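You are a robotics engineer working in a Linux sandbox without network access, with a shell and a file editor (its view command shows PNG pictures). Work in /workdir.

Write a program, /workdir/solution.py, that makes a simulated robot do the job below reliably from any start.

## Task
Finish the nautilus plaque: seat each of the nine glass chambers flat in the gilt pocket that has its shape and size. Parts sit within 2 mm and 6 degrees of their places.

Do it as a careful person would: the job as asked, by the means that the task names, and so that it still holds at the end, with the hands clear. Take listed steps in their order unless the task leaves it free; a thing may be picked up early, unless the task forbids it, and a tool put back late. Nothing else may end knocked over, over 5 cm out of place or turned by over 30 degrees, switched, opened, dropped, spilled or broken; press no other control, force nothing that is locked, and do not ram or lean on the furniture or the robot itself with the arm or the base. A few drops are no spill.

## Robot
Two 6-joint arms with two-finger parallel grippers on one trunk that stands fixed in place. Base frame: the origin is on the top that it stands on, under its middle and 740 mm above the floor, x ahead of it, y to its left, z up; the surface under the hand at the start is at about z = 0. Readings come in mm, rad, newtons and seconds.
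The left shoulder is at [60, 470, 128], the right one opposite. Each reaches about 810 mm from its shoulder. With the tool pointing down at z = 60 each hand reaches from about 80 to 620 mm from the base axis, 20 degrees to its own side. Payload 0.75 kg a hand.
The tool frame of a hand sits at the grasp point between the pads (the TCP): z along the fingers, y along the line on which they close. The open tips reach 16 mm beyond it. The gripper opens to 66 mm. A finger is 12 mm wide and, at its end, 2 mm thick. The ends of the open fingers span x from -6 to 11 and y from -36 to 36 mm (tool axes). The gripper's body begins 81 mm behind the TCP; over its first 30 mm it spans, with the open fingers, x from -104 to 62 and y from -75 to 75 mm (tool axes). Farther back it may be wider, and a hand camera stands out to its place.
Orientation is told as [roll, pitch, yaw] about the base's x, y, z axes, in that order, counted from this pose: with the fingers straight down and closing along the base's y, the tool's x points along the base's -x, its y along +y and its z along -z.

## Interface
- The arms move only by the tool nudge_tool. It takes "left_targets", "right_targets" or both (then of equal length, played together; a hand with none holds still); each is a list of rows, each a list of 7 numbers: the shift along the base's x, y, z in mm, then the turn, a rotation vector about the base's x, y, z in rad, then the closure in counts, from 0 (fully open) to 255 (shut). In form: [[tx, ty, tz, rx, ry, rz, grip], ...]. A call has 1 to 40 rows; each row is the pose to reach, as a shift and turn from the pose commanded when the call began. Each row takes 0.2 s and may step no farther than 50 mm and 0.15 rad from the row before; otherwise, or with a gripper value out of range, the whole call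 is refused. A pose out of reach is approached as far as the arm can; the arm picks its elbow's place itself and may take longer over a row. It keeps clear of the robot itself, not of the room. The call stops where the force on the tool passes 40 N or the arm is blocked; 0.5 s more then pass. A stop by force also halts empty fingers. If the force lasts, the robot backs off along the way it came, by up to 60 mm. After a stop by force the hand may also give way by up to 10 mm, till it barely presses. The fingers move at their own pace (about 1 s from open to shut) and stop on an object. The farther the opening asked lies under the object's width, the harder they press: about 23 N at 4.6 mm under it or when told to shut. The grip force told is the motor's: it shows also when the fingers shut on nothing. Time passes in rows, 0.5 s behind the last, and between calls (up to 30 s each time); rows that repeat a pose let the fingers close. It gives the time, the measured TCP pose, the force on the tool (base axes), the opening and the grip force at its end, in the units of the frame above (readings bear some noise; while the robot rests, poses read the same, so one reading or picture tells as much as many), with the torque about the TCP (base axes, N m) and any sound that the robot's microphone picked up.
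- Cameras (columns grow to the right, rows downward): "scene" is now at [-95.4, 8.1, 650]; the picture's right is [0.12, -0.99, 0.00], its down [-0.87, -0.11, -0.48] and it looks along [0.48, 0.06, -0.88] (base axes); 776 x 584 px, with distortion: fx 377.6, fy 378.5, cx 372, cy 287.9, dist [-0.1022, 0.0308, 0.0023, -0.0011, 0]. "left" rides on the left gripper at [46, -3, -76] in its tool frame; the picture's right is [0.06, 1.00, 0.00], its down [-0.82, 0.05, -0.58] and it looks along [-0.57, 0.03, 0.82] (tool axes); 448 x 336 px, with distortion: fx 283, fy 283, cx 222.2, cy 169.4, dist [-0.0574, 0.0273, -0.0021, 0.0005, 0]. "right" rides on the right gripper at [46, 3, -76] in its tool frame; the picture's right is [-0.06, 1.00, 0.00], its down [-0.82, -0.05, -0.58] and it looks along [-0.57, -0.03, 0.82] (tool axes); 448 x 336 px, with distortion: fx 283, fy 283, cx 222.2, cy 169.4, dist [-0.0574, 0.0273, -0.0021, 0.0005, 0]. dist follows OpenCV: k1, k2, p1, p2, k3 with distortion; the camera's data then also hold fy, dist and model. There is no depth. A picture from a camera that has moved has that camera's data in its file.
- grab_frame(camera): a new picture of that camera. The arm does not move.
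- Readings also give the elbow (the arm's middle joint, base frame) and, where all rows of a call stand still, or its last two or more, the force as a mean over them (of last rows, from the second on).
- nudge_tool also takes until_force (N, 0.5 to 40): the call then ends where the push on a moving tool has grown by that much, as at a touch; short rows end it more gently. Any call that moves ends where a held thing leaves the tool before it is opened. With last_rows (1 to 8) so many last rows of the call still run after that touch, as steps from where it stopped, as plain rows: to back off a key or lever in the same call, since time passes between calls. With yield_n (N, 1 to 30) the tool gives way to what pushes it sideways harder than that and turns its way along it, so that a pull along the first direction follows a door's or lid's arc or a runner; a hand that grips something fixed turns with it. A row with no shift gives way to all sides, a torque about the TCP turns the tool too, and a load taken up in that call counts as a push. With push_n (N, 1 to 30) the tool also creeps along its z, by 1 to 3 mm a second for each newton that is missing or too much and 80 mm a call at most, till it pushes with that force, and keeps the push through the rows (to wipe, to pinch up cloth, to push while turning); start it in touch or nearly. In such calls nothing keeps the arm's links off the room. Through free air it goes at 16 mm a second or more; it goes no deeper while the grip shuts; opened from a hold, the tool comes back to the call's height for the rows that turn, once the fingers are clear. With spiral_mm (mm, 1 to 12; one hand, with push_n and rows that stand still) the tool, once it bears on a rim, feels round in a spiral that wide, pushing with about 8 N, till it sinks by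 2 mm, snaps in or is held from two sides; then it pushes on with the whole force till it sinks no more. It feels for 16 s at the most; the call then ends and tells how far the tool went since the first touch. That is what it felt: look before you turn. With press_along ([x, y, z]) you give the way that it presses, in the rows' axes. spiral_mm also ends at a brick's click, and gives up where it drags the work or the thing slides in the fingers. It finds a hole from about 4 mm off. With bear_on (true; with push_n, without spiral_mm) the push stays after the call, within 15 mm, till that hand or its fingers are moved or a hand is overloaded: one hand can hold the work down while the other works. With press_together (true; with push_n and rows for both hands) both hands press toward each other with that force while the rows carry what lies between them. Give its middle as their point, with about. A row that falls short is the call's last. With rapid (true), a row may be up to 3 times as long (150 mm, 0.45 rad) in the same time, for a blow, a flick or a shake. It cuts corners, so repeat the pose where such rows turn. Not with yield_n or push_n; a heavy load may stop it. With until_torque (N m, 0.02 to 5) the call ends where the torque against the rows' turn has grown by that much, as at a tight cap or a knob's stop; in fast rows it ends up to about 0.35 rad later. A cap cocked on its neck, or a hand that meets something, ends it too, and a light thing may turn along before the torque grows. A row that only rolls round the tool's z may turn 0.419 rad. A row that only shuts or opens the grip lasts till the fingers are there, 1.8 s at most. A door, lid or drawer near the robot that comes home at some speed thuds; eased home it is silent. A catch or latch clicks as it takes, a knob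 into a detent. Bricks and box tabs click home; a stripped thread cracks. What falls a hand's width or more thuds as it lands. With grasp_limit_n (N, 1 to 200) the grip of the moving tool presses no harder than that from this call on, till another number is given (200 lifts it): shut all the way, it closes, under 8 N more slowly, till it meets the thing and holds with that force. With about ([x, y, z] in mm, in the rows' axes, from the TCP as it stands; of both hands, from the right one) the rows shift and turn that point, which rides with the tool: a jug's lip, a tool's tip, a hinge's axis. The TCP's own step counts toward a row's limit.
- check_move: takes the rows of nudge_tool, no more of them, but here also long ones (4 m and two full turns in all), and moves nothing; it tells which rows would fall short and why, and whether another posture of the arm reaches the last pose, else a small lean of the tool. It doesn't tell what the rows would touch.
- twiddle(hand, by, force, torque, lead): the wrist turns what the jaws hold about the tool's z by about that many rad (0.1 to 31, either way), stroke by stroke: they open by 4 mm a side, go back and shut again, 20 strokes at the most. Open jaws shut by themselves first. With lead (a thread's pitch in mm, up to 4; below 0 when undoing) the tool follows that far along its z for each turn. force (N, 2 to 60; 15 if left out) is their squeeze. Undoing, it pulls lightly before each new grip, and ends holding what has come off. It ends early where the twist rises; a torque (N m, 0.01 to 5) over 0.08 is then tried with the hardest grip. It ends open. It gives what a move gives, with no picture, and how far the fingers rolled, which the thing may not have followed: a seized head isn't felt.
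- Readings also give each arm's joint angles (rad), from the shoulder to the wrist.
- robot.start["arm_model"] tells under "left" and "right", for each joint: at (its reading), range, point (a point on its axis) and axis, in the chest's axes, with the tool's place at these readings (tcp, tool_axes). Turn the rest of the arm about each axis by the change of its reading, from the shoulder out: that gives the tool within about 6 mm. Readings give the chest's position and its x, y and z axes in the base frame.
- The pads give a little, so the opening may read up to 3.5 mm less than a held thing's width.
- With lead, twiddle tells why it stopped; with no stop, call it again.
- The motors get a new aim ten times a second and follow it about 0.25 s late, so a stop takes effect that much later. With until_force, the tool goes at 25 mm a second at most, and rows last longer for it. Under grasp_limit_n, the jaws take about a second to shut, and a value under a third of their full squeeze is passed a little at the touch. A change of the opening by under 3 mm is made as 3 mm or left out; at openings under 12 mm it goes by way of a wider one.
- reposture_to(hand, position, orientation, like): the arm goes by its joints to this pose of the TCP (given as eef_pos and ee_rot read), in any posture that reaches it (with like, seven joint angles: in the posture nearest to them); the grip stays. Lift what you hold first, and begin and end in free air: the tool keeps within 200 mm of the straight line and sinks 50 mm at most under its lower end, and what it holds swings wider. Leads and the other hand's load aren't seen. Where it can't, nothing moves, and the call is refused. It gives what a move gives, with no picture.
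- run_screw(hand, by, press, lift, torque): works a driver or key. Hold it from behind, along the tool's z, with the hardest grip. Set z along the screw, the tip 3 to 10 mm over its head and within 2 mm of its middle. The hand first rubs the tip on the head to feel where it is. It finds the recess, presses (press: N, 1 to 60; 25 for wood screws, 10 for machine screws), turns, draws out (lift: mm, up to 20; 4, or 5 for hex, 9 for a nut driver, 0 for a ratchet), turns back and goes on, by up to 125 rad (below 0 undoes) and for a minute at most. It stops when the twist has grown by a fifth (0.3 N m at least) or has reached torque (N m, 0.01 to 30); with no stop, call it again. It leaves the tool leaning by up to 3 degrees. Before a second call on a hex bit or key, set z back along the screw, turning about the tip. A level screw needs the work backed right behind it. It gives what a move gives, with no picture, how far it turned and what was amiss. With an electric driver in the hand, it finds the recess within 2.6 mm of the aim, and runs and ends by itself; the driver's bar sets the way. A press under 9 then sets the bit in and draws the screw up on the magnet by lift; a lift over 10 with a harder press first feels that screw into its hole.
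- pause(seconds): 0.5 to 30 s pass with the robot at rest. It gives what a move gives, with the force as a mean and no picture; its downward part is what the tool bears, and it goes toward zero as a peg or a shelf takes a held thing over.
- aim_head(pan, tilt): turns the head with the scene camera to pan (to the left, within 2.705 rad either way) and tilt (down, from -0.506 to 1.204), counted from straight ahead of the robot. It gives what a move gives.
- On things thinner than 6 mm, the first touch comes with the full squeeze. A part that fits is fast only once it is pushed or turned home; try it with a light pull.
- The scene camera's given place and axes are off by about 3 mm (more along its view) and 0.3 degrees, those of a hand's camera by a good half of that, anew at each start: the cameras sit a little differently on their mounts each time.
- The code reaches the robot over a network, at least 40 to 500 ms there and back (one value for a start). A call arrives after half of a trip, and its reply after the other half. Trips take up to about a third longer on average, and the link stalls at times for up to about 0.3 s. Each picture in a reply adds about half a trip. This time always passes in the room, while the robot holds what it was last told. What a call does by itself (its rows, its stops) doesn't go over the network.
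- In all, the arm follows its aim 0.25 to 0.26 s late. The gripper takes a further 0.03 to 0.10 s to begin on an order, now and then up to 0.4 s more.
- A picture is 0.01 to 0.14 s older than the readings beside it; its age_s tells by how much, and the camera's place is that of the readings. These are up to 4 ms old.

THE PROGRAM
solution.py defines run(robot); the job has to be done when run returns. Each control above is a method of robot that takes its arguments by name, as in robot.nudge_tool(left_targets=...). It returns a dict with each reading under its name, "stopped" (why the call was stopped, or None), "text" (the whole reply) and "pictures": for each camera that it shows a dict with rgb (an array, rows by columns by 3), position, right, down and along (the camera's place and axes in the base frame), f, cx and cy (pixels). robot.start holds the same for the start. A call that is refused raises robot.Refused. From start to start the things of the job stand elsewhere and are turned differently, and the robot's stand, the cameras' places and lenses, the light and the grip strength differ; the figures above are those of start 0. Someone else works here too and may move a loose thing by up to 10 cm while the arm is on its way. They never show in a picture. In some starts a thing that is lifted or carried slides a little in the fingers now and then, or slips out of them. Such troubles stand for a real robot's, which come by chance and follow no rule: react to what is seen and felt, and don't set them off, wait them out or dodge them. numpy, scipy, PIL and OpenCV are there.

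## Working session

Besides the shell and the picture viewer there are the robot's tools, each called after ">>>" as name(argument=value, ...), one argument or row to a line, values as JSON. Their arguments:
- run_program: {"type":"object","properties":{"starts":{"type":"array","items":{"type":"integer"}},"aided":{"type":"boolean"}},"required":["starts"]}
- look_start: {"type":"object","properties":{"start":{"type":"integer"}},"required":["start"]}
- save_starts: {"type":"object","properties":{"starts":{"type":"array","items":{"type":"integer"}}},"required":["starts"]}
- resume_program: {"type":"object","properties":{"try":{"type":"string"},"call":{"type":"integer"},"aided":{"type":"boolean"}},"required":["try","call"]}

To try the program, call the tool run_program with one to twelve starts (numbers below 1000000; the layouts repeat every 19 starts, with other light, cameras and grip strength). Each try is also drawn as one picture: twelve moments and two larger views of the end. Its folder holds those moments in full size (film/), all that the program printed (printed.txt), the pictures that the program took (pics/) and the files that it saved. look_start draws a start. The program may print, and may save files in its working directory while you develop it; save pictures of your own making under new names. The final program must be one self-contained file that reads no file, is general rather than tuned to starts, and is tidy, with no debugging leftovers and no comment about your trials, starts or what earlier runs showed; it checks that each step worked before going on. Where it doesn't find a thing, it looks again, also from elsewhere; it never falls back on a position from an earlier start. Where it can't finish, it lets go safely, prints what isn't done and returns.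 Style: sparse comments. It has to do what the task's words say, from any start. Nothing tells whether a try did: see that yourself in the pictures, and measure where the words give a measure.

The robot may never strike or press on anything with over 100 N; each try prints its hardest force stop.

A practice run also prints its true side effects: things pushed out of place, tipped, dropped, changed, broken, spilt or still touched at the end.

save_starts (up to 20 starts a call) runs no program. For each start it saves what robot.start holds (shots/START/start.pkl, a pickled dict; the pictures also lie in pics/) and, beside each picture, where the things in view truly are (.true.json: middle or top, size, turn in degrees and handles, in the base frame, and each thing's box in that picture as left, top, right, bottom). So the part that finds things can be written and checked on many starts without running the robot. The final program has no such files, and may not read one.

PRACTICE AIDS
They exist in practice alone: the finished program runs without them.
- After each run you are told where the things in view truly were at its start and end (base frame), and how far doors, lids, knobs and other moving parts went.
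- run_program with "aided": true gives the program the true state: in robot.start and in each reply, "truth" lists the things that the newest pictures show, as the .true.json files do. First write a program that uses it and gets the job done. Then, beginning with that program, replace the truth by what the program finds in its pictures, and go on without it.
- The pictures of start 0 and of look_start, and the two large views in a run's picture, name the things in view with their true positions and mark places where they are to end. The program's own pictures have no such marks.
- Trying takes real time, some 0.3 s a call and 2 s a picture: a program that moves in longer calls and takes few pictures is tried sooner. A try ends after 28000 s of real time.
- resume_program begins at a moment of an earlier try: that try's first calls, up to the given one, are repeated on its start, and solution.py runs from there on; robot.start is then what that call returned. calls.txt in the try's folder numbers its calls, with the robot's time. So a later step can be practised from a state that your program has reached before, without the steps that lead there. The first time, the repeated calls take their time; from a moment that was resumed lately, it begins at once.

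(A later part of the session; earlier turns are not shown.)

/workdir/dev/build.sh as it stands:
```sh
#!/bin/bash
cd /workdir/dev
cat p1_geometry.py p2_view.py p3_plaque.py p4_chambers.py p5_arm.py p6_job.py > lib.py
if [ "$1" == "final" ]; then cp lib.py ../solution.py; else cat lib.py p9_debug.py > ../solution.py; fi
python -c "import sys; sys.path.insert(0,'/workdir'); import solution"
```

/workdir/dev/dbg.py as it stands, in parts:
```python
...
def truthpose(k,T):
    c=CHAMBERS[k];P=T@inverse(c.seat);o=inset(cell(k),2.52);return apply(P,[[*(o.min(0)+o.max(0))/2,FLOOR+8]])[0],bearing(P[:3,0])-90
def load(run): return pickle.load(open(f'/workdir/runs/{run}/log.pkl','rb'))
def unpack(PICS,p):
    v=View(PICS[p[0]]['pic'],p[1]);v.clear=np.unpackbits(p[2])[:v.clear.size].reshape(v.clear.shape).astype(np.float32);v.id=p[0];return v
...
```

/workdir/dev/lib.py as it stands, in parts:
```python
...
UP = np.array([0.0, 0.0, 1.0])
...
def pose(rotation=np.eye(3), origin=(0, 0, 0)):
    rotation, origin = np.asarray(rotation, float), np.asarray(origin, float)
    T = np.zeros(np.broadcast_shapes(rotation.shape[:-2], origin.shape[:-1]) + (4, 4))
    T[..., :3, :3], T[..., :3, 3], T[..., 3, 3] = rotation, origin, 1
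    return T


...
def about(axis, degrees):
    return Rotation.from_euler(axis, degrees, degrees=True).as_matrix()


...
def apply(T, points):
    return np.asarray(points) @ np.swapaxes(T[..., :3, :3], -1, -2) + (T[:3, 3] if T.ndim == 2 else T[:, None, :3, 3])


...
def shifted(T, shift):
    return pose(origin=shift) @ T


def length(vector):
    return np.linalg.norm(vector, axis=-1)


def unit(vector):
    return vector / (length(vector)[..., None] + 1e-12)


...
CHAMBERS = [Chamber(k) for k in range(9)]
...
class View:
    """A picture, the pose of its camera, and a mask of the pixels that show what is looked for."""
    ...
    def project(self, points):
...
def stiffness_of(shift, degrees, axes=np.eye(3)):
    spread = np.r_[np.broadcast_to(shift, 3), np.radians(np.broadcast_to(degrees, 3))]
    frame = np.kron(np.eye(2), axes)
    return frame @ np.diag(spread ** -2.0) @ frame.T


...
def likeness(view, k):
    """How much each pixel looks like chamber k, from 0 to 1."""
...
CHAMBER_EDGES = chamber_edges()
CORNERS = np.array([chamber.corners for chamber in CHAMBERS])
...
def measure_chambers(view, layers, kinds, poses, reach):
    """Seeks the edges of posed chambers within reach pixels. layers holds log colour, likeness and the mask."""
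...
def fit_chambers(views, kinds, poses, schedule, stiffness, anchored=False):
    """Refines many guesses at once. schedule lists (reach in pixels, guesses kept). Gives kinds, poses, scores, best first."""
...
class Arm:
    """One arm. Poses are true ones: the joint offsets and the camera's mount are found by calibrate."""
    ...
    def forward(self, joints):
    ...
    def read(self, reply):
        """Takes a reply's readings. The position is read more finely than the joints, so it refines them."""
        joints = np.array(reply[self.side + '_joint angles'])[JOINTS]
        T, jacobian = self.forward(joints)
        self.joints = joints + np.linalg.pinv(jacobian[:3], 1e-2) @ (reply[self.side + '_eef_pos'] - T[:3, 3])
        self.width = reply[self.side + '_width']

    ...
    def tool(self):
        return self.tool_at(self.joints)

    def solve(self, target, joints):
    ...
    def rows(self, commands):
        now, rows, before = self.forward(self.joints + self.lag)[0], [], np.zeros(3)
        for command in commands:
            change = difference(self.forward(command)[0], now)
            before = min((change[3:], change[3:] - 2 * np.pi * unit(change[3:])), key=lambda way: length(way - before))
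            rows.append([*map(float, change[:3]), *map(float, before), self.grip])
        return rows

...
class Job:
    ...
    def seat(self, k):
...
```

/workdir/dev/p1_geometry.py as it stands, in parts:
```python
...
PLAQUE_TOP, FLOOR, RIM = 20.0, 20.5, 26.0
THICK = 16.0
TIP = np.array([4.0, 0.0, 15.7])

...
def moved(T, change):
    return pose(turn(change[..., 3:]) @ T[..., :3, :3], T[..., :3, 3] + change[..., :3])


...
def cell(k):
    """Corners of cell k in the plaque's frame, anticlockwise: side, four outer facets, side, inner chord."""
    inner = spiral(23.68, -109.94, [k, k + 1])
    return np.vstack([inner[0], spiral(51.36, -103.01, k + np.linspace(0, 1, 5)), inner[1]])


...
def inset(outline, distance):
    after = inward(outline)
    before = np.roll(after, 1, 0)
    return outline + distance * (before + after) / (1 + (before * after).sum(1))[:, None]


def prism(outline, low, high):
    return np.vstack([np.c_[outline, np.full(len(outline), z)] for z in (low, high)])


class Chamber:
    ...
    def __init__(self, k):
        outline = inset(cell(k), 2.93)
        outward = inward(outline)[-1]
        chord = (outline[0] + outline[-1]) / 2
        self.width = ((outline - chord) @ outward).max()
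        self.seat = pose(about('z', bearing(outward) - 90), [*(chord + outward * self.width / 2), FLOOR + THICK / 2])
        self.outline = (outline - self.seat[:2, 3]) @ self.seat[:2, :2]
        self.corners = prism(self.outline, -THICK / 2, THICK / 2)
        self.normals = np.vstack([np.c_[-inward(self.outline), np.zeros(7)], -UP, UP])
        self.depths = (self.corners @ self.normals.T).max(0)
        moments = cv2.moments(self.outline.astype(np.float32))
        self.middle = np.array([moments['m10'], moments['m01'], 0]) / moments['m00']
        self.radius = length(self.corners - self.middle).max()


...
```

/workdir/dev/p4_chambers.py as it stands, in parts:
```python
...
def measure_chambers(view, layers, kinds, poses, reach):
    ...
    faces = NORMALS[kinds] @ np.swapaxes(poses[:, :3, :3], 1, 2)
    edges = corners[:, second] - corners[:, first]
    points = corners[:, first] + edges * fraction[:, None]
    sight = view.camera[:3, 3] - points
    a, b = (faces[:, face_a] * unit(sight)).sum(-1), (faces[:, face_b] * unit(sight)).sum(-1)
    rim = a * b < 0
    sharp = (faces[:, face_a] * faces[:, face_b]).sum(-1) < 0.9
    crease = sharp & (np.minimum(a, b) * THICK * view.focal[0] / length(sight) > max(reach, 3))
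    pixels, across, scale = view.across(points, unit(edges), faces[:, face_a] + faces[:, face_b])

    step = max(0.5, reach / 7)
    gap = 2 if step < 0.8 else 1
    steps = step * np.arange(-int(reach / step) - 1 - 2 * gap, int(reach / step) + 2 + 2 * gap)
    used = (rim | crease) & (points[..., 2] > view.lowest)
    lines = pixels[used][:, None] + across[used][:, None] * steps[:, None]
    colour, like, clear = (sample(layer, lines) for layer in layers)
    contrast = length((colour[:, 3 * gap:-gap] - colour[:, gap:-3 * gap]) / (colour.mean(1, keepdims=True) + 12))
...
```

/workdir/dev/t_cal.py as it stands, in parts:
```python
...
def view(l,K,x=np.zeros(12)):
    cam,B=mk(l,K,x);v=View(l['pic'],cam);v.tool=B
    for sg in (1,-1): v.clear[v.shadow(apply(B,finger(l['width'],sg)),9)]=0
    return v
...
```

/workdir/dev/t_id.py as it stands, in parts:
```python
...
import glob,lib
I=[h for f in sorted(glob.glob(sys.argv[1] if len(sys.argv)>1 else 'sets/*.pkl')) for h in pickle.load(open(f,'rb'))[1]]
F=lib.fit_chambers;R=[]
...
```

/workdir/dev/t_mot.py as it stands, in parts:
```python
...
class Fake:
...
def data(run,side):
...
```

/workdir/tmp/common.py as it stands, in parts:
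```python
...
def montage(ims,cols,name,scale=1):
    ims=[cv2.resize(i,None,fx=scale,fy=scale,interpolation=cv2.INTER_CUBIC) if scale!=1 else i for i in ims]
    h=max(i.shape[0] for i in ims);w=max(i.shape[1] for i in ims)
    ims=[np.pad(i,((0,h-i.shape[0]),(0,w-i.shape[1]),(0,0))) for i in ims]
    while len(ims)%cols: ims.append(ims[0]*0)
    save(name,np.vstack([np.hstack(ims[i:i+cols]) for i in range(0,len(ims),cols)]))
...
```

View /workdir/dev/m1.png

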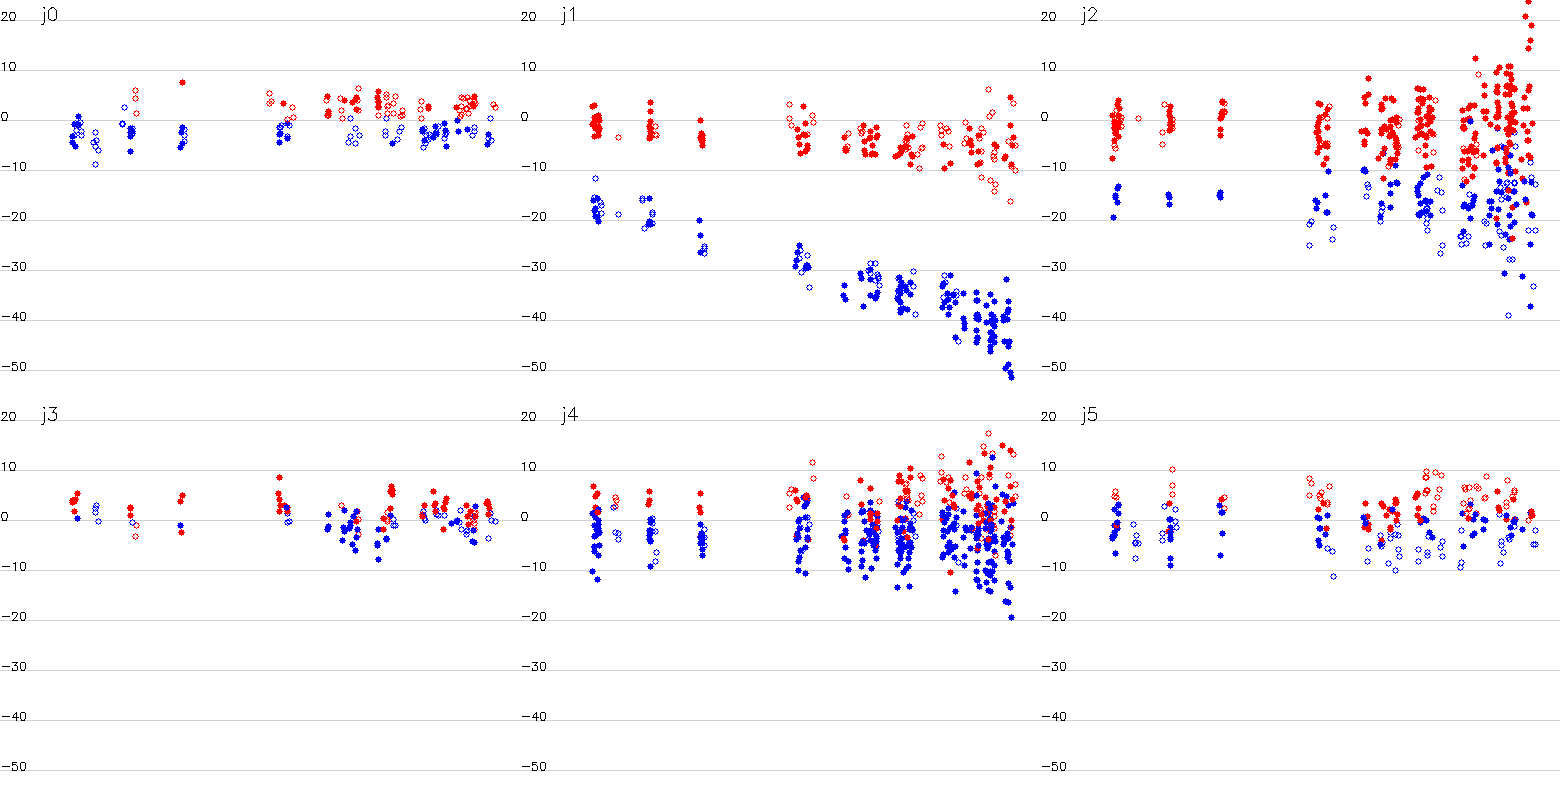

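```bash
cd /workdir/dev; cat > t_mot4.py <<'E'
from t_mot import *
np.set_printoptions(precision=2,formatter={'float':lambda x:'%6.2f'%x})
# simulate play operators on the commanded path; fit parameters and start offset
def prep(run,side):
    st,L=pickle.load(open(f'/workdir/runs/{run}/mot.pkl','rb'));a=Arm(Fake(st),side);O=data(run,side)
    for o in O:
        o['Ji']=np.linalg.inv(a.forward(o['qc'])[1]);B=np.zeros((6,6));B[:3,:3]=np.eye(3);B[3:,3:]=o['C'][:3,:3];o['B']=o['Ji']@B
    return O
def predict(O,x):
    out=[];prev=None
    for o in O:
        u=(o['r']-450)/100;c=np.r_[0,x[6]+x[7]*u,x[8]+x[9]*u,0,x[10],0]*1e-3;b=(x[11:17]+np.r_[0,x[17]*u,x[18]*u,0,0,0])*1e-3
        q=o['q']-o['dq']
        for p in o['path']+o['B']@np.r_[x[:3],x[3:6]*1e-3]: q=np.clip(q,p-c-b,p-c+b)
        out.append(o['q']-q)
    return np.array(out)*1e3
if __name__=='__main__':
  for r in (19,20,21):
    for s in ('left','right'):
        O=[o for o in prep(f'014_start{r}',s) if o['tag']!='hold' and abs(o['dq']).max()>0];x0=np.r_[0,0,5,0,-14,0,-17,-4,-8,0,0,3,14,7,2,4,3,3,0.]
        f=least_squares(lambda x:np.r_[predict(O,x).ravel()/3,(x-x0)/10],x0,loss='soft_l1');R=predict(O,f.x);sm=np.array([o['tag']=='small' for o in O])
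        print(r,s,f.x[:6],'\n   c',f.x[6:11],'b',f.x[11:],'\n   rms small',R[sm].std(0),'travel',R[~sm].std(0))
        X=np.array([np.linalg.inv(o['Ji'])@e*1e-3 for o,e in zip(O,R)]);rad=np.array([unit((o['T'][:3,3]-[60,470 if s=='left' else -470,0])*[1,1,0]) for o in O])
        print('   cart radial,tang,z',np.c_[(X[:,:3]*rad).sum(1),(X[:,:3]*np.cross(UP,rad)).sum(1),X[:,2]][sm].std(0))
  print(np.corrcoef(R[sm].T))
  for o,e in list(zip(O,R))[10:40]: print(o['tag'][:5],int(o['r']),(np.clip(o['dq']*1e3,-99,99)).round()[:5].astype(int),len(o['path']),e)
E
python t_mot4.py
```

```text
19 left [  0.42  -0.63   5.39   2.41 -16.25   0.28] 
   c [-15.72  -4.93 -11.91  -0.51   1.47] b [  3.27  13.47   7.90   1.82   3.68   2.67   3.42   0.46] 
   rms small [  1.19   2.51   4.74   1.43   4.51   2.47] travel [  1.46   3.05   4.11   2.45   3.79   2.79]
   cart radial,tang,z [  0.44   0.47   1.13]
19 right [ -0.01  -0.94  11.00 -21.05 -10.03   0.92] 
   c [-17.57  -4.75  -9.46  -0.60   1.45] b [  3.25  13.51   7.82   1.56   3.88   3.18   2.84   0.65] 
   rms small [  1.51   2.58   4.50   2.39   4.58   2.36] travel [  2.19   3.20   5.29   2.21   3.38   3.29]
   cart radial,tang,z [  0.51   0.60   1.05]
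20 left [ -0.43  -0.61   6.87   4.88 -14.83   0.63] 
   c [-18.84  -3.33 -16.48  -1.39   8.41] b [  2.52  12.19   6.18   2.40   3.20   3.21   2.80  -0.33] 
   rms small [  1.32   2.64   4.81   2.28   4.10   2.52] travel [  2.44   4.00   6.42   2.54   4.83   3.97]
   cart radial,tang,z [  0.47   0.49   1.14]
20 right [  0.92  -0.65   4.91  -0.09 -16.47   0.20] 
   c [-18.28  -4.78  -7.25  -0.18   0.20] b [  2.36  12.47   8.55   1.93   4.06   3.30   3.01  -0.03] 
   rms small [  1.48   2.10   4.12   2.14   3.70   2.85] travel [  1.29   2.66   4.80   2.67   3.10   3.77]
   cart radial,tang,z [  0.41   0.43   0.77]
21 left [ -0.66   0.15   5.89   0.82 -17.18   1.73] 
   c [-19.50  -3.99  -9.33  -0.32   1.75] b [  3.12  13.37   8.12   1.34   3.65   2.93   3.33  -0.15] 
   rms small [  1.01   2.12   5.36   1.81   4.48   2.02] travel [  1.29   4.33   6.90   2.39   4.84   2.49]
   cart radial,tang,z [  0.41   0.43   1.57]
21 right [ -0.14  -0.56  12.06 -22.07 -10.05  -0.60] 
   c [-17.48  -4.04 -12.79  -1.17   4.04] b [  3.44  13.90   7.79   1.42   2.70   2.95   3.16   0.47] 
   rms small [  1.31   2.16   3.90   2.15   3.80   2.98] travel [  1.57   2.80   4.80   2.40   2.82   4.23]
   cart radial,tang,z [  0.39   0.42   0.99]
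[[  1.00  -0.05   0.08  -0.57  -0.01   0.43]
 [ -0.05   1.00  -0.59   0.11   0.56  -0.20]
 [  0.08  -0.59   1.00  -0.17  -0.92   0.00]
 [ -0.57   0.11  -0.17   1.00   0.20  -0.42]
 [ -0.01   0.56  -0.92   0.20   1.00   0.00]
 [  0.43  -0.20   0.00  -0.42   0.00   1.00]]
trave 558 [-99  99 -99  14  99] 33 [ -0.88   0.69  -1.43   1.88  -0.41  -2.58]
small 556 [  0 -18  82   0 -68] 4 [  0.28  -1.19   5.38  -1.16  -4.78  -1.57]
small 556 [  0 -28  31   4 -21] 5 [  0.29   0.91  -1.84  -0.08   6.13  -1.52]
small 556 [  0  -7  14   0 -15] 4 [ -0.14  -0.49  -1.68   1.12   5.53   0.00]
small 556 [  0  -1  36   0 -38] 8 [ -0.21   0.64   6.72   2.21  -5.83  -2.00]
small 554 [  0   2 -97  -4  99] 8 [ -0.37   2.34  -5.23  -0.68   5.72  -0.06]
trave 490 [ 82 -99  99  32 -99] 26 [ -0.00  -4.27   6.90  -2.00  -6.75   3.42]
small 490 [ 10  -1  45 -21 -57] 6 [ -1.98  -0.38  -2.13   6.50   3.34   0.87]
small 489 [  4  -1  34 -12 -43] 7 [  0.12   0.32   0.34   3.30   0.41  -1.84]
small 489 [ 2 11 -7  1  6] 4 [ -0.03   2.75  -3.75   3.59   3.44   2.70]
small 491 [  0   6  10  -1 -23] 7 [  0.13   2.65  -1.99  -0.40   2.05  -2.20]
small 490 [  0 -15 -42   0  65] 8 [  0.27  -2.62   4.67  -2.33  -5.34  -0.00]
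trave 314 [-99 -99  99 -18 -99] 28 [ -1.78  -2.19   0.61   2.73  -2.15  -2.55]
small 313 [-16  30  45  18 -73] 8 [  2.77   1.67  -1.01  -1.14   0.17   4.27]
small 313 [ -8  14  19   6 -35] 6 [ -0.29   0.78  -2.24   0.59   2.17   5.72]
small 313 [-3  1  3 -1 -5] 4 [  0.54   1.50  -1.42   0.36  -0.11  -0.84]
small 312 [ -2  11  13   0 -24] 7 [ -1.42   2.55  -2.61   1.30   1.99  -5.90]
small 312 [  2 -44 -44  -2  84] 8 [  0.92  -0.98   0.16   0.20  -0.06  -0.94]
trave 520 [ 99  99 -99  17  99] 31 [  1.83  -4.27   6.95  -2.64  -5.26   7.38]
trave 548 [ 40  99 -99 -11  89] 9 [  1.83  -2.78   7.24  -0.45  -3.65  -3.06]
small 548 [  0   1  45   0 -48] 4 [ -0.09   0.67  -7.53   0.03   8.91   1.96]
small 546 [  0 -34  73  -1 -62] 4 [  0.21  -5.45  12.35   2.14  -9.42   2.00]
small 545 [ -1   3 -20  -4  24] 5 [  0.75   1.29  -2.02   0.42   0.29   1.29]
small 546 [ -2   6  14   0 -21] 8 [  0.35   3.53  -4.20  -0.68   5.70   0.86]
small 547 [  0  -1 -72   2  72] 7 [  0.81  -3.11  -1.86   0.14   1.15   1.00]
trave 425 [-99 -99  99 -12 -99] 14 [  0.09  -3.02   4.03  -1.06  -2.67   0.64]
small 425 [ -7  21  24   9 -35] 7 [  0.52   1.97  -0.16  -1.42  -0.04   1.29]
small 424 [  0  11  25   0 -36] 8 [  0.88  -2.17   2.78  -4.80  -2.52   8.42]
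small 424 [ 5  9 -2  5  2] 5 [  1.00   0.06  -0.30  -2.65  -1.92   0.75]
small 424 [  0   4  13   1 -26] 7 [  0.09  -2.21   5.73  -0.67  -5.08  -0.90]
```

```bash
cd /workdir/dev; cat > t_mot5.py <<'E'
from t_mot import *
np.set_printoptions(precision=2,formatter={'float':lambda x:'%6.2f'%x})
D=[]
for r in (19,20,21):
    for s in ('left','right'):
        st,L=pickle.load(open(f'/workdir/runs/014_start{r}/mot.pkl','rb'));a=Arm(Fake(st),s);O=data(f'014_start{r}',s)
        for o in O: o['J']=a.forward(o['qc'])[1];o['Ji']=np.linalg.inv(o['J']);o['rad']=unit((o['T'][:3,3]-a.shoulder)*[1,1,0])
        D.append((length((a.tool[:3,3]-a.shoulder)[:2]),a.tool,a.forward(a.joints)[1],[o for o in O if o['tag']!='hold' and abs(o['dq']).max()>0]))
def slack(x,r):
    u=(r-450)/100;return np.r_[0,x[0]+x[1]*u,x[2]+x[3]*u,0,x[4],0]*1e-3,(x[5:11]+np.r_[0,x[11]*u,x[12]*u,0,0,0])*1e-3
def run(x,gain):
    E=[]
    for r0,T0,J0,O in D:
        off=J0@slack(x,r0)[0]*x[13];off[3:]=T0[:3,:3].T@off[3:]
        for o in O:
            c,b=slack(x,o['r']);q=o['q']-o['dq'];R=o['C'][:3,:3]
            for p in o['path']+o['Ji']@np.r_[off[:3],R@off[3:]]: q=np.clip(q,p-c-b,p-c+b)
            e=o['J']@(o['q']-q);off=off+gain*np.r_[e[:3],R.T@e[3:]]
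            E.append([e[:3]@o['rad'],e[:3]@np.cross(UP,o['rad']),e[2],*e[3:]*200,o['tag']=='small'])
    return np.array(E)
x0=np.r_[-17.5,-4.5,-10,-.6,1.5,3.1,13.3,7.9,1.7,3.6,3,3.1,.2,.77]
for gain in (0,.15,.3,.6):
    f=least_squares(lambda x:np.r_[(run(x,gain)[:,:6]/[.5,.5,1,1,1,1]).ravel(),(x-x0)/5],x0,loss='soft_l1',max_nfev=8);E=run(f.x,gain);sm=E[:,6]>0
    print(gain,f.x,'\n  small',E[sm,:6].std(0),abs(E[sm,:6]).max(0),'\n  travel',E[~sm,:6].std(0),abs(E[~sm,:6]).max(0))
E
python t_mot5.py; python - <<'E'
import pickle
st,L=pickle.load(open('/workdir/runs/014_start19/mot.pkl','rb'));print(L[5]['reply']['text'])
E
```

```text
0 [-16.92  -5.27  -7.48   0.16  -1.76   2.84  13.00   7.05   1.46   2.99   2.74   2.92  -0.29   0.79] 
  small [  0.48   0.52   1.15   0.54   0.46   0.46] [  1.49   1.85   5.75   1.76   1.35   1.40] 
  travel [  0.70   0.64   0.86   0.56   0.48   0.61] [  2.47   2.10   4.43   1.90   1.26   1.50]
0.15 [-17.95  -5.03  -7.01   0.03  -1.15   2.85  13.05   7.08   1.44   3.08   2.59   2.92  -0.22   0.77] 
  small [  0.47   0.51   1.17   0.54   0.46   0.47] [  1.76   1.90   6.30   1.73   1.64   1.47] 
  travel [  0.66   0.63   0.87   0.53   0.49   0.64] [  2.39   2.08   4.21   1.63   1.36   1.60]
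0.3 [-17.97  -4.99  -7.19  -0.01  -0.91   2.82  13.06   7.11   1.43   3.10   2.56   2.93  -0.21   0.77] 
  small [  0.49   0.52   1.22   0.55   0.47   0.49] [  1.65   1.91   6.73   1.92   1.78   1.53] 
  travel [  0.67   0.64   0.90   0.54   0.50   0.66] [  2.24   1.96   4.48   1.74   1.47   1.62]
0.6 [-17.19  -4.88  -8.23  -0.27  -0.67   2.72  13.09   7.18   1.32   3.19   2.38   2.96  -0.14   0.76] 
  small [  0.55   0.55   1.34   0.60   0.50   0.53] [  1.88   2.02   7.75   2.09   1.90   1.65] 
  travel [  0.69   0.67   1.04   0.59   0.55   0.71] [  2.06   1.94   4.71   1.86   1.52   1.71]
time_s: 20.3
left_eef_pos: [264.8, 53.4, 82.6]
left_ee_rot: [-0.007, 0.005, -2.238]
left_force: [5.8, -11.5, -0.6]
left_torque: [0.15, 0.16, 0.03]
left_width: 66.0
left_grip_force: 0.1
left_joint angles: [1.115, 0.436, 0.0, 1.449, -0.002, 1.265, -1.122]
left_elbow: [140.0, 307.8, 375.0]
right_eef_pos: [349.8, -469.9, 194.6]
right_ee_rot: [0.018, 0.009, 0.002]
right_force: [-2.4, 0.0, -0.5]
right_torque: [0.07, 0.1, -0.05]
right_width: 66.0
right_grip_force: 0.1
right_joint angles: [-0.012, -0.216, 0.0, 1.918, 0.017, 1.449, -0.017]
right_elbow: [54.0, -470.0, 434.0]
left joints allow a turn about the tool's z of: [1.92, -4.189]
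chest position: [0.0, -0.0, 127.9]
chest axes: [[1.0, 0.0, 0.0], [0.0, 1.0, 0.0], [0.0, 0.0, 1.0]]
head pan, tilt: [0.003, 1.136]
```

```bash
cd /workdir/dev; cat > t_mot6.py <<'E'
exec(open('t_mot5.py').read().split('x0=np.r_')[0])
x=np.r_[-18,-5,-7.1,0,-1,2.85,13.05,7.1,1.45,3.1,2.6,2.9,-.2,.77];E=run(x,.2);O=[o for d in D for o in d[3]]
for o,e in zip(O,E):
    if abs(e[2])>2.6: print(o['tag'],int(o['r']),e[:3],(o['dq']*1e3).round()[:5],'cmd j2',((o['path'][:,1]-o['path'][0,1])*1e3).round()[-8:].astype(int),'j3',((o['path'][:,2]-o['path'][0,2])*1e3).round()[-8:].astype(int))
E
python t_mot6.py
```

```text
travel 553 [  0.60   0.26   4.29] [139.00  -7.00 -13.00 -12.00  16.00] cmd j2 [-34 -36 -35 -30 -22 -15 -12 -12] j3 [22 23 15  5  0 -4 -6 -6]
small 553 [  0.11  -1.36   2.69] [ -0.00  -1.00  30.00   5.00 -33.00] cmd j2 [ 0 -2 -4 -5 -6 -6 -6] j3 [ 0  4 14 26 35 38 38]
small 550 [  0.91  -0.08   3.62] [ -0.00  -1.00 -86.00  -0.00  77.00] cmd j2 [  0  -6 -21 -32 -33 -34 -34] j3 [  0 -16 -33 -54 -72 -79 -79]
small 530 [ -0.91  -0.07  -3.67] [ -0.00  -1.00  45.00   5.00 -49.00] cmd j2 [ 0  2  8 16 23 26 26] j3 [ 0  3 11 20 27 30 30]
small 564 [  0.08   0.18  -3.37] [ -1.00  -1.00  38.00  -0.00 -32.00] cmd j2 [ 0  3 12 23 27 29 30 30] j3 [ 0  4 15 18 21 23 24 24]
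small 554 [ -0.25  -0.04   5.15] [  0.00  -1.00  15.00   0.00 -14.00] cmd j2 [  0 -21 -26 -26] j3 [ 0 29 45 45]
small 554 [ -0.27  -0.36   2.79] [  0.00  -0.00  41.00   2.00 -39.00] cmd j2 [ 0 -1 -3 -6 -8 -9 -9] j3 [ 0  5 17 32 44 48 48]
travel 553 [  0.24  -0.10   2.97] [139.00  -4.00 -21.00 -16.00  32.00] cmd j2 [-11 -13 -13 -10  -5   1   3   3] j3 [24 24 16  7  1 -3 -5 -5]
small 546 [ -0.76   0.87  -3.68] [ -2.00  -0.00  34.00  -2.00 -35.00] cmd j2 [ 0  3 12 25 30 32 32 32] j3 [ 0  3 12 15 18 20 20 20]
small 557 [ -1.34   0.22  -3.34] [ -0.00  -1.00  40.00   2.00 -33.00] cmd j2 [ 2  7 16 25 29 30 30 30] j3 [ 5 16 20 25 28 31 32 32]
travel 570 [  0.80   2.05  -3.10] [-105.00 124.00 -248.00 -30.00 142.00] cmd j2 [ 39  53  67  81  93 101 103 103] j3 [ -91 -118 -147 -175 -198 -214 -220 -220]
small 555 [ -0.51   0.52  -3.43] [  2.00   0.00 -77.00  -2.00  81.00] cmd j2 [ 0  0 -1 -1  2  7  9  9] j3 [  0 -11 -26 -47 -70 -87 -94 -94]
small 546 [ -0.06  -0.93   2.81] [ -5.00  -1.00  -8.00  -4.00  12.00] cmd j2 [ 0  6 11 11] j3 [  0  -5 -11 -11]
small 554 [  0.01   0.04   3.27] [  3.00   0.00  38.00  -2.00 -36.00] cmd j2 [  0 -15 -23 -27 -27] j3 [ 0 25 50 62 62]
small 556 [  0.57   0.45   3.19] [ -0.00  -7.00 -12.00  -2.00   7.00] cmd j2 [ 0 -1 -2 -3 -3] j3 [  0 -12 -19 -22 -22]
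small 554 [ -0.78  -0.81  -3.09] [  1.00  -0.00  38.00   5.00 -34.00] cmd j2 [ 0  2  5  9 13 16 17 17] j3 [ 8 13 19 25 31 35 37 37]
travel 553 [  0.17  -0.61   2.93] [139.00  -5.00  -7.00  -9.00  15.00] cmd j2 [-32 -35 -36 -35 -30 -25 -23 -23] j3 [24 27 26 13  8  5  4  4]
small 554 [  0.72  -0.26   4.47] [  0.00   0.00  40.00   8.00 -45.00] cmd j2 [  0  -2  -7 -12 -14 -14] j3 [ 0 10 33 56 64 64]
small 552 [ -0.06   0.12  -2.73] [ -1.00  -1.00  29.00  -1.00 -28.00] cmd j2 [ 0  1  6 11 16 18 18] j3 [ 0  8 19 24 29 30 30]
small 551 [ -0.51  -0.40  -3.92] [  1.00  -1.00 -74.00  -2.00  81.00] cmd j2 [ 0 -1 -2 -1  5 11 13 13] j3 [  0  -6 -22 -46 -70 -90 -97 -97]
small 549 [  0.21   0.32   2.95] [  2.00  -0.00 -85.00  -5.00  79.00] cmd j2 [  0  -5 -16 -27 -32 -33 -33] j3 [  0 -13 -30 -53 -72 -80 -80]
small 557 [ -1.17   0.03  -6.07] [  1.00   0.00  42.00  -5.00 -35.00] cmd j2 [ 0  1  4  8 13 16 18 18] j3 [ 0  6 17 22 27 30 32 32]
small 524 [ -1.43  -0.34  -3.00] [  1.00   0.00  29.00   2.00 -29.00] cmd j2 [ 0  2  7 15 23 29 31 31] j3 [ 0  1  5  9 14 17 18 18]
small 527 [  1.32  -0.05   6.43] [ -1.00  -1.00 -89.00   0.00  92.00] cmd j2 [  0  -4 -13 -24 -30 -31 -31 -31] j3 [  0  -5 -17 -35 -54 -68 -74 -74]
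small 548 [  0.32  -0.20   2.78] [ -0.00   1.00  45.00  -0.00 -48.00] cmd j2 [  0 -16 -31 -31] j3 [ 0 36 70 70]
small 494 [  0.80  -0.57   3.53] [ -0.00   0.00  37.00  12.00 -37.00] cmd j2 [  0  -6 -19 -25 -25] j3 [ 0 16 47 62 62]
small 564 [ -1.21   0.02  -4.33] [ -0.00  -1.00  40.00  -2.00 -31.00] cmd j2 [ 0  2  6 11 17 22 24 24] j3 [ 0  6 11 15 20 23 25 25]
```

```bash
cd /workdir/dev; cat > t_res.py <<'E'
from dbg import *
import glob
H=[h for f in sorted(glob.glob('sets/*.pkl')) for h in pickle.load(open(f,'rb'))[0]]
first,second,fraction,fa,fb,share=CHAMBER_EDGES;ims=[]
for h in H:
    if h['id'] not in (11,12,13,44,125,281): continue
    k=h['k'];v=View(h['pic'],h['cam']);v.id=h['id'];tool=h['tool'];t=h['t']
    T=pose(about('z',t['yaw']+90))@CHAMBERS[k].seat;T=shifted(T,t['centre']-truthpose(k,T)[0]-[3,1.2,0]);ax=tool[:3,:3]
    _,A,sa=fit_chambers([v],[k],T[None],[(r,1) for r in (12,9,7,5,4,3,2,2)],stiffness_of((3,3,2),(.3,.3,3)),anchored=True)
    like=likeness(v,k);sl,off,stg,span=(a[0] for a in measure_chambers(v,(v.smooth,like,v.clear),np.array([k]),A,3))
    z=5;C=apply(A[0],CORNERS[k]);uv=v.project(C[first]*(1-fraction[:,None])+C[second]*fraction[:,None]);c=np.round(uv.mean(0)).astype(int)
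    im=cv2.resize((255*(v.rgb/255)**.7).astype(np.uint8),None,fx=z,fy=z,interpolation=cv2.INTER_CUBIC)
    for p,o,s,sp in zip((uv+.5)*z-.5,off,stg,span):
        if sp>0: p=tuple(int(a) for a in p);cv2.circle(im,p,1,(255,0,0),-1);cv2.putText(im,'%.1f'%o,(p[0]+3,p[1]),0,.35,(255,255,0) if s>.4 else (255,0,255))
    im=np.pad(im,((260,260),(260,260),(0,0)));ims.append(im[c[1]*z:c[1]*z+520,c[0]*z:c[0]*z+520]);print(h['id'],sa)
montage(ims,3,'m1.png')
E
python t_res.py
```

```text
11 [0.73]
12 [0.71]
13 [0.52]
44 [0.5]
125 [0.62]
281 [0.58]
```

View /workdir/dev/m1.png

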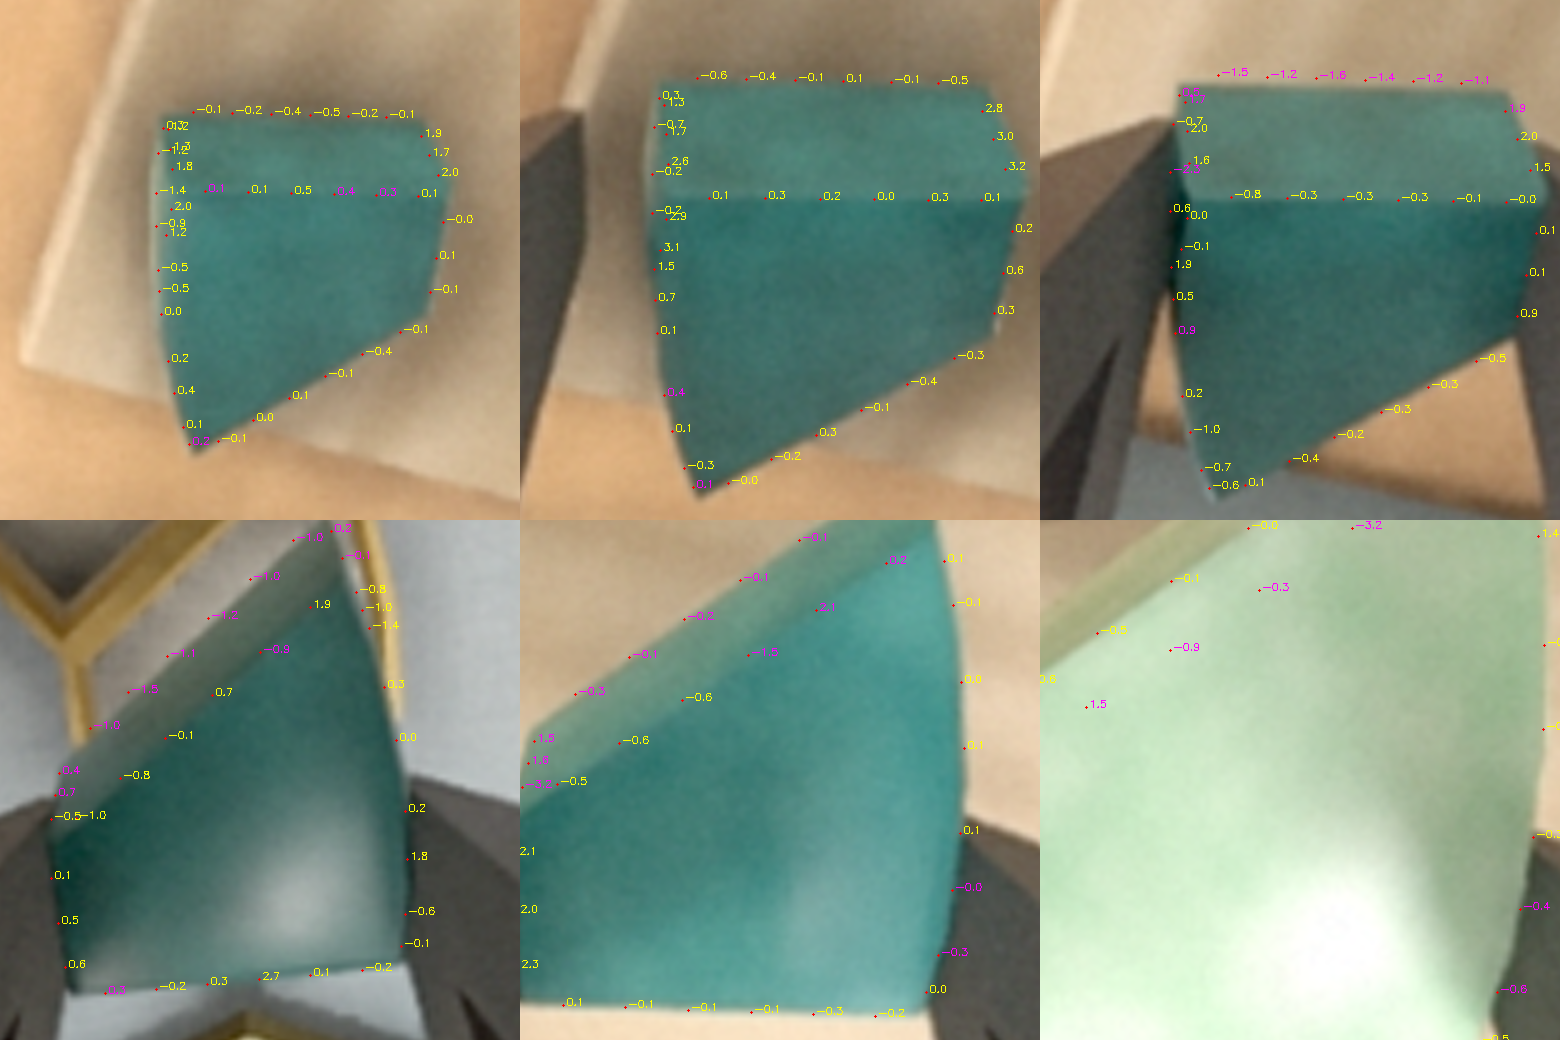

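```bash
cd /workdir/dev; cat > t_res.py <<'E'
from dbg import *
import glob
H=[h for f in sorted(glob.glob('sets/*.pkl')) for h in pickle.load(open(f,'rb'))[0]]
first,second,fraction,fa,fb,share=CHAMBER_EDGES;ims=[]
for h in H:
    if h['id'] not in (12,61,124,139,268,424): continue
    k=h['k'];v=View(h['pic'],h['cam']);v.id=h['id'];tool=h['tool'];t=h['t']
    T=pose(about('z',t['yaw']+90))@CHAMBERS[k].seat;T=shifted(T,t['centre']-truthpose(k,T)[0]-[3,1.2,0]);ax=tool[:3,:3]
    _,A,sa=fit_chambers([v],[k],T[None],[(r,1) for r in (12,9,7,5,4,3,2,2)],stiffness_of((3,3,2),(.3,.3,3)),anchored=True)
    z=8;C=apply(A[0],CORNERS[k]);uv=v.project(C);c=np.round(uv[[0,6,7,13]].mean(0)).astype(int)
    im=cv2.resize((255*(v.rgb/255)**.7).astype(np.uint8),None,fx=z,fy=z,interpolation=cv2.INTER_CUBIC)
    for i,p in enumerate((uv+.5)*z-.5): cv2.circle(im,tuple(int(a) for a in p),3,(255,0,0) if i>6 else (0,0,255),-1)
    im=np.pad(im,((330,330),(260,260),(0,0)));ims.append(im[c[1]*z:c[1]*z+660,c[0]*z:c[0]*z+520]);print(h['id'],sa)
montage(ims,3,'m1.png')
E
python t_res.py
```

```text
12 [0.71]
61 [0.77]
124 [0.73]
139 [0.73]
268 [0.62]
424 [0.84]
```

View /workdir/dev/m1.png

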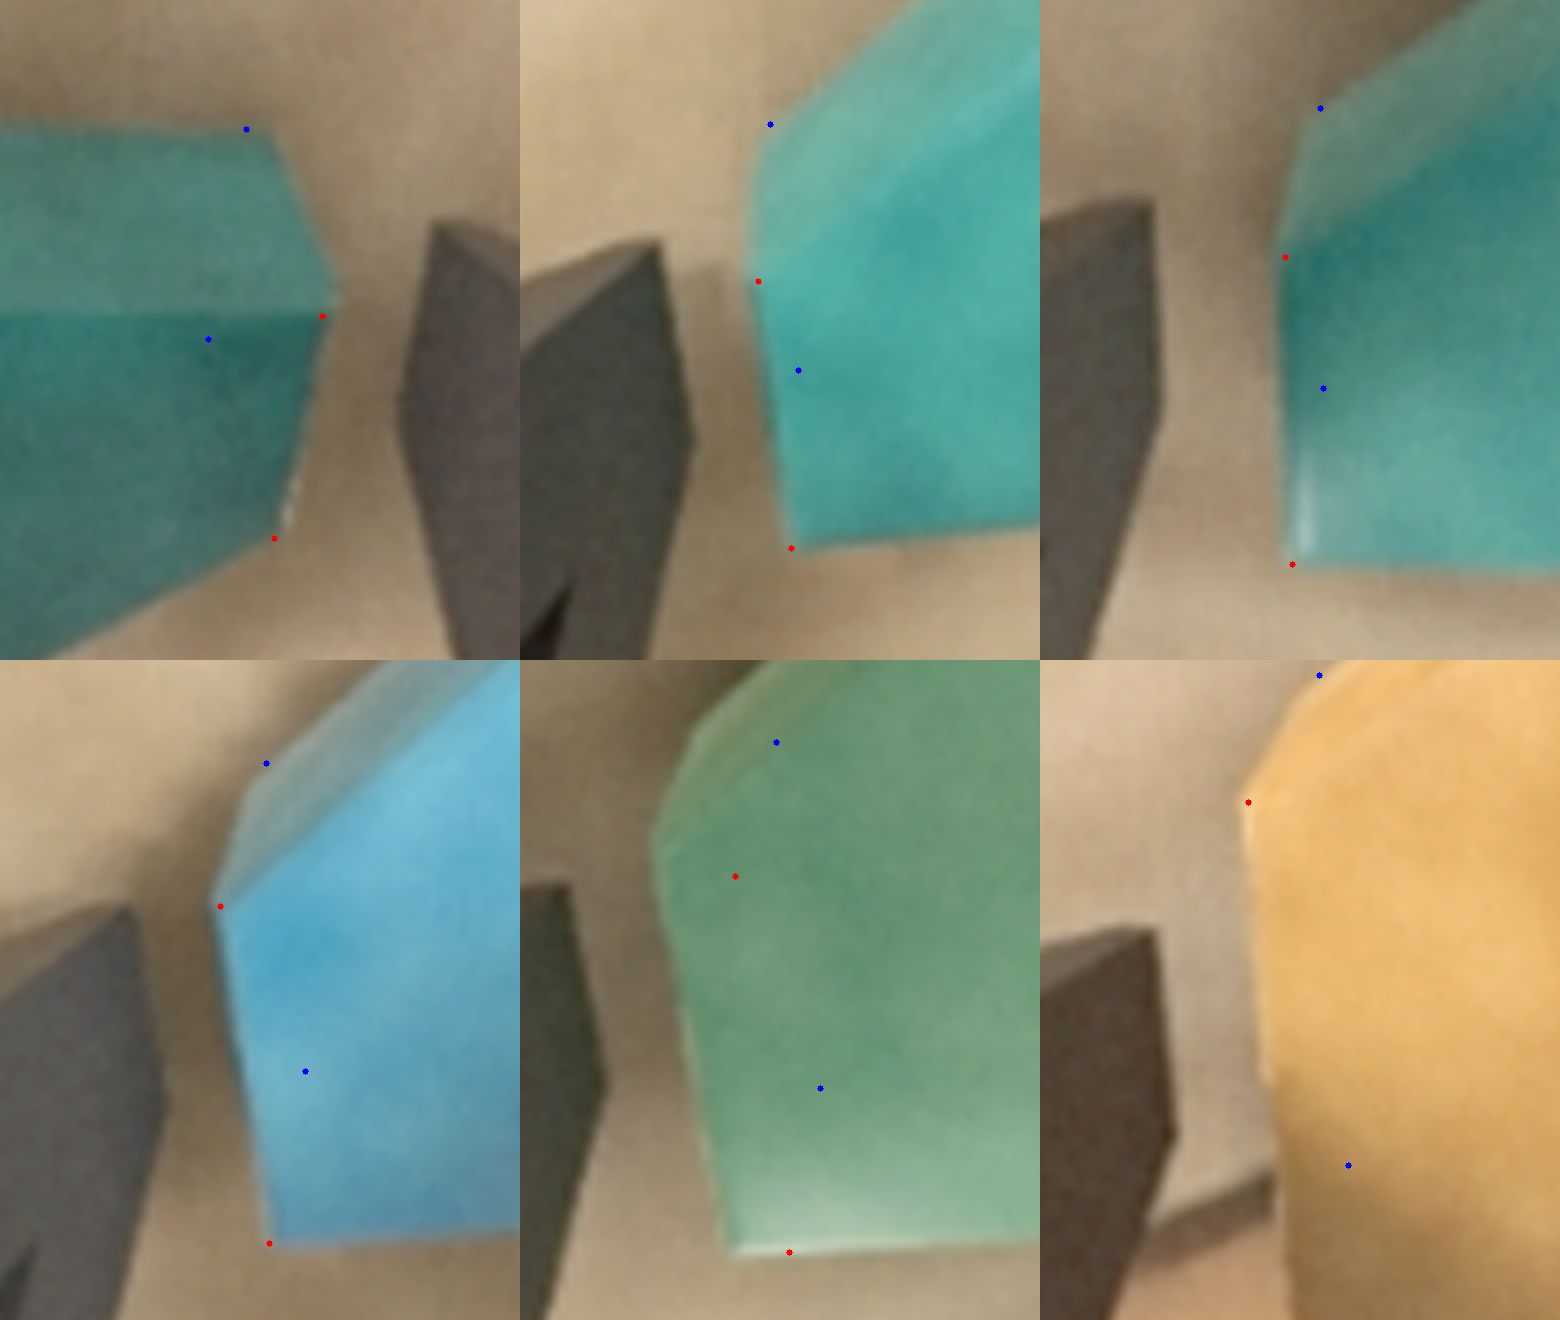

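```bash
cd /workdir/dev; python - <<'E'
def sub(f,a,b):
    s=open(f).read(); assert s.count(a)==1,(f,a,s.count(a)); open(f,'w').write(s.replace(a,b)) 
sub('p1_geometry.py','inset(cell(k), 2.93)','inset(cell(k), 2.52)')
sub('p1_geometry.py','THICK = 16.0\n','THICK, BEVEL = 16.0, np.array([1.0, 1.0])\n')
sub('p4_chambers.py','''    pixels, across, scale = view.across(points, unit(edges)''','''    shoulder = (rim * np.sign((a + b) * b))[..., None]
    points -= (BEVEL[face_b % 2] / 2 * (face_b > 6))[:, None] * ((1 - shoulder) * faces[:, face_a] + (1 + shoulder) * faces[:, face_b])
    pixels, across, scale = view.across(points, unit(edges)''')
E
./build.sh; cat > t_shape2.py <<'E'
from dbg import *
import glob,lib
D=[];done=set()
for f in sorted(glob.glob('sets/*.pkl')):
  H,I=pickle.load(open(f,'rb'))
  G=[([View(h['pic'],h['cam'])],h) for h in H if h['kind']=='recheck']+[([unpack({p[0]:dict(pic=pic)},p)],h) for h in I if len(h['views'])==2 and h['k'] in h['kinds'] for pic,p in h['views']]
  for n,(vs,h) in enumerate(G):
    k,t=h['k'],h['t']
    if t['tilt']>0 or t['centre'][2]>17 or (n%3 and k in (3,4,8)): continue
    T=pose(about('z',t['yaw']+90))@CHAMBERS[k].seat;T=shifted(T,t['centre']-truthpose(k,T)[0]-[3.3,1.2,.5])
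    c=np.array([[x,y,0,0,0,0] for x in (-2,0,2) for y in (-2,0,2)],float)
    _,A,sa=fit_chambers(vs,[k]*9,moved(T,c),[(r,9) for r in (7,5,4,3,2,2)],stiffness_of((3,3,1),(.3,.3,3)),anchored=True)
    if sa[0]>.6: D.append([vs[0],k,A[:1],likeness(vs[0],k)])
print(len(D))
first,second,fraction,fa,fb,share=CHAMBER_EDGES
def setp(p):
    for k,c in enumerate(CHAMBERS): CORNERS[k]=prism((inset(cell(k),p[0])-c.seat[:2,3])@c.seat[:2,:2],-p[3]/2,p[3]/2)
    lib.BEVEL[:]=p[1:3]
par=np.array([2.52,1,1,16.])
for it in range(5):
    A=[];B=[];rows=[]
    for d in D:
        v,k,T,like=d;setp(par)
        _,T,sc=fit_chambers([v],[k],T,[(r,1) for r in (3,2)],stiffness_of((4,4,1),(.3,.3,10)),True);d[2]=T
        m=lambda:[a[0] for a in measure_chambers(v,(v.smooth,like,v.clear),np.array([k]),T,2.5)]
        sl,off,stg,span=m();J=[]
        for i in range(4):
            q=par.copy();q[i]+=.1;setp(q);J.append((off-m()[1])/.1)
        J=np.array(J).T;ok=(span>0)&(stg>.25)&(abs(J).max(1)<6);Q=sl[ok][:,[0,1,2,5]];w=1/(1+(off[ok]/.7)**2)
        Pj=np.eye(ok.sum())-Q@np.linalg.solve((Q.T*w)@Q+np.diag([1e-6,1e-6,.3,1e-6]),Q.T*w)
        A.append(np.sqrt(w)[:,None]*(Pj@J[ok]));B.append(np.sqrt(w)*(Pj@off[ok]));rows.append(np.c_[np.full(len(off),k),fa,fb,off][ok])
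    par+=np.linalg.lstsq(np.vstack(A),np.concatenate(B),rcond=None)[0]*1.2;print(par,np.median(abs(np.concatenate(B))))
R=np.vstack(rows)
for name,m in (('top',R[:,2]==8),('bottom',R[:,2]==7),('vert',R[:,2]<7)): print(name,np.array([np.median(R[m&(R[:,1]==e),3]) for e in range(7)]),np.array([np.median(R[m&(R[:,0]==e),3]) for e in range(9)]))
E
python t_shape2.py
```

```text
63
[ 2.55  1.01  1.14 16.  ] 0.15933830396214055
[ 2.59  1.02  1.29 16.01] 0.14734970044132456
[ 2.62  1.03  1.38 16.  ] 0.14334146579242857
[ 2.67  1.02  1.46 16.02] 0.13949800874384888
[ 2.71  0.99  1.49 16.03] 0.1328082854571707
top [0.02 0.01 0.07 0.04 0.02 0.05 0.08] [0.06 0.07 0.05 0.05 0.01 0.04 0.04 0.02 0.01]
bottom [ 0.01  0.06  0.07  0.01  0.06 -0.02  0.07] [ 0.09  0.03  0.05  0.03 -0.02 -0.04  0.01  0.01 -0.06]
vert [ 0.07 -0.07 -0.1    nan  0.24  0.11  0.31] [ 0.33  0.21  0.09  0.04  0.24 -0.04  0.05  0.04  0.15]
numpy/_core/fromnumeric.py:3860: RuntimeWarning: Mean of empty slice.
  return _methods._mean(a, axis=axis, dtype=dtype,
numpy/_core/_methods.py:144: RuntimeWarning: invalid value encountered in scalar divide
  ret = ret.dtype.type(ret / rcount)
```

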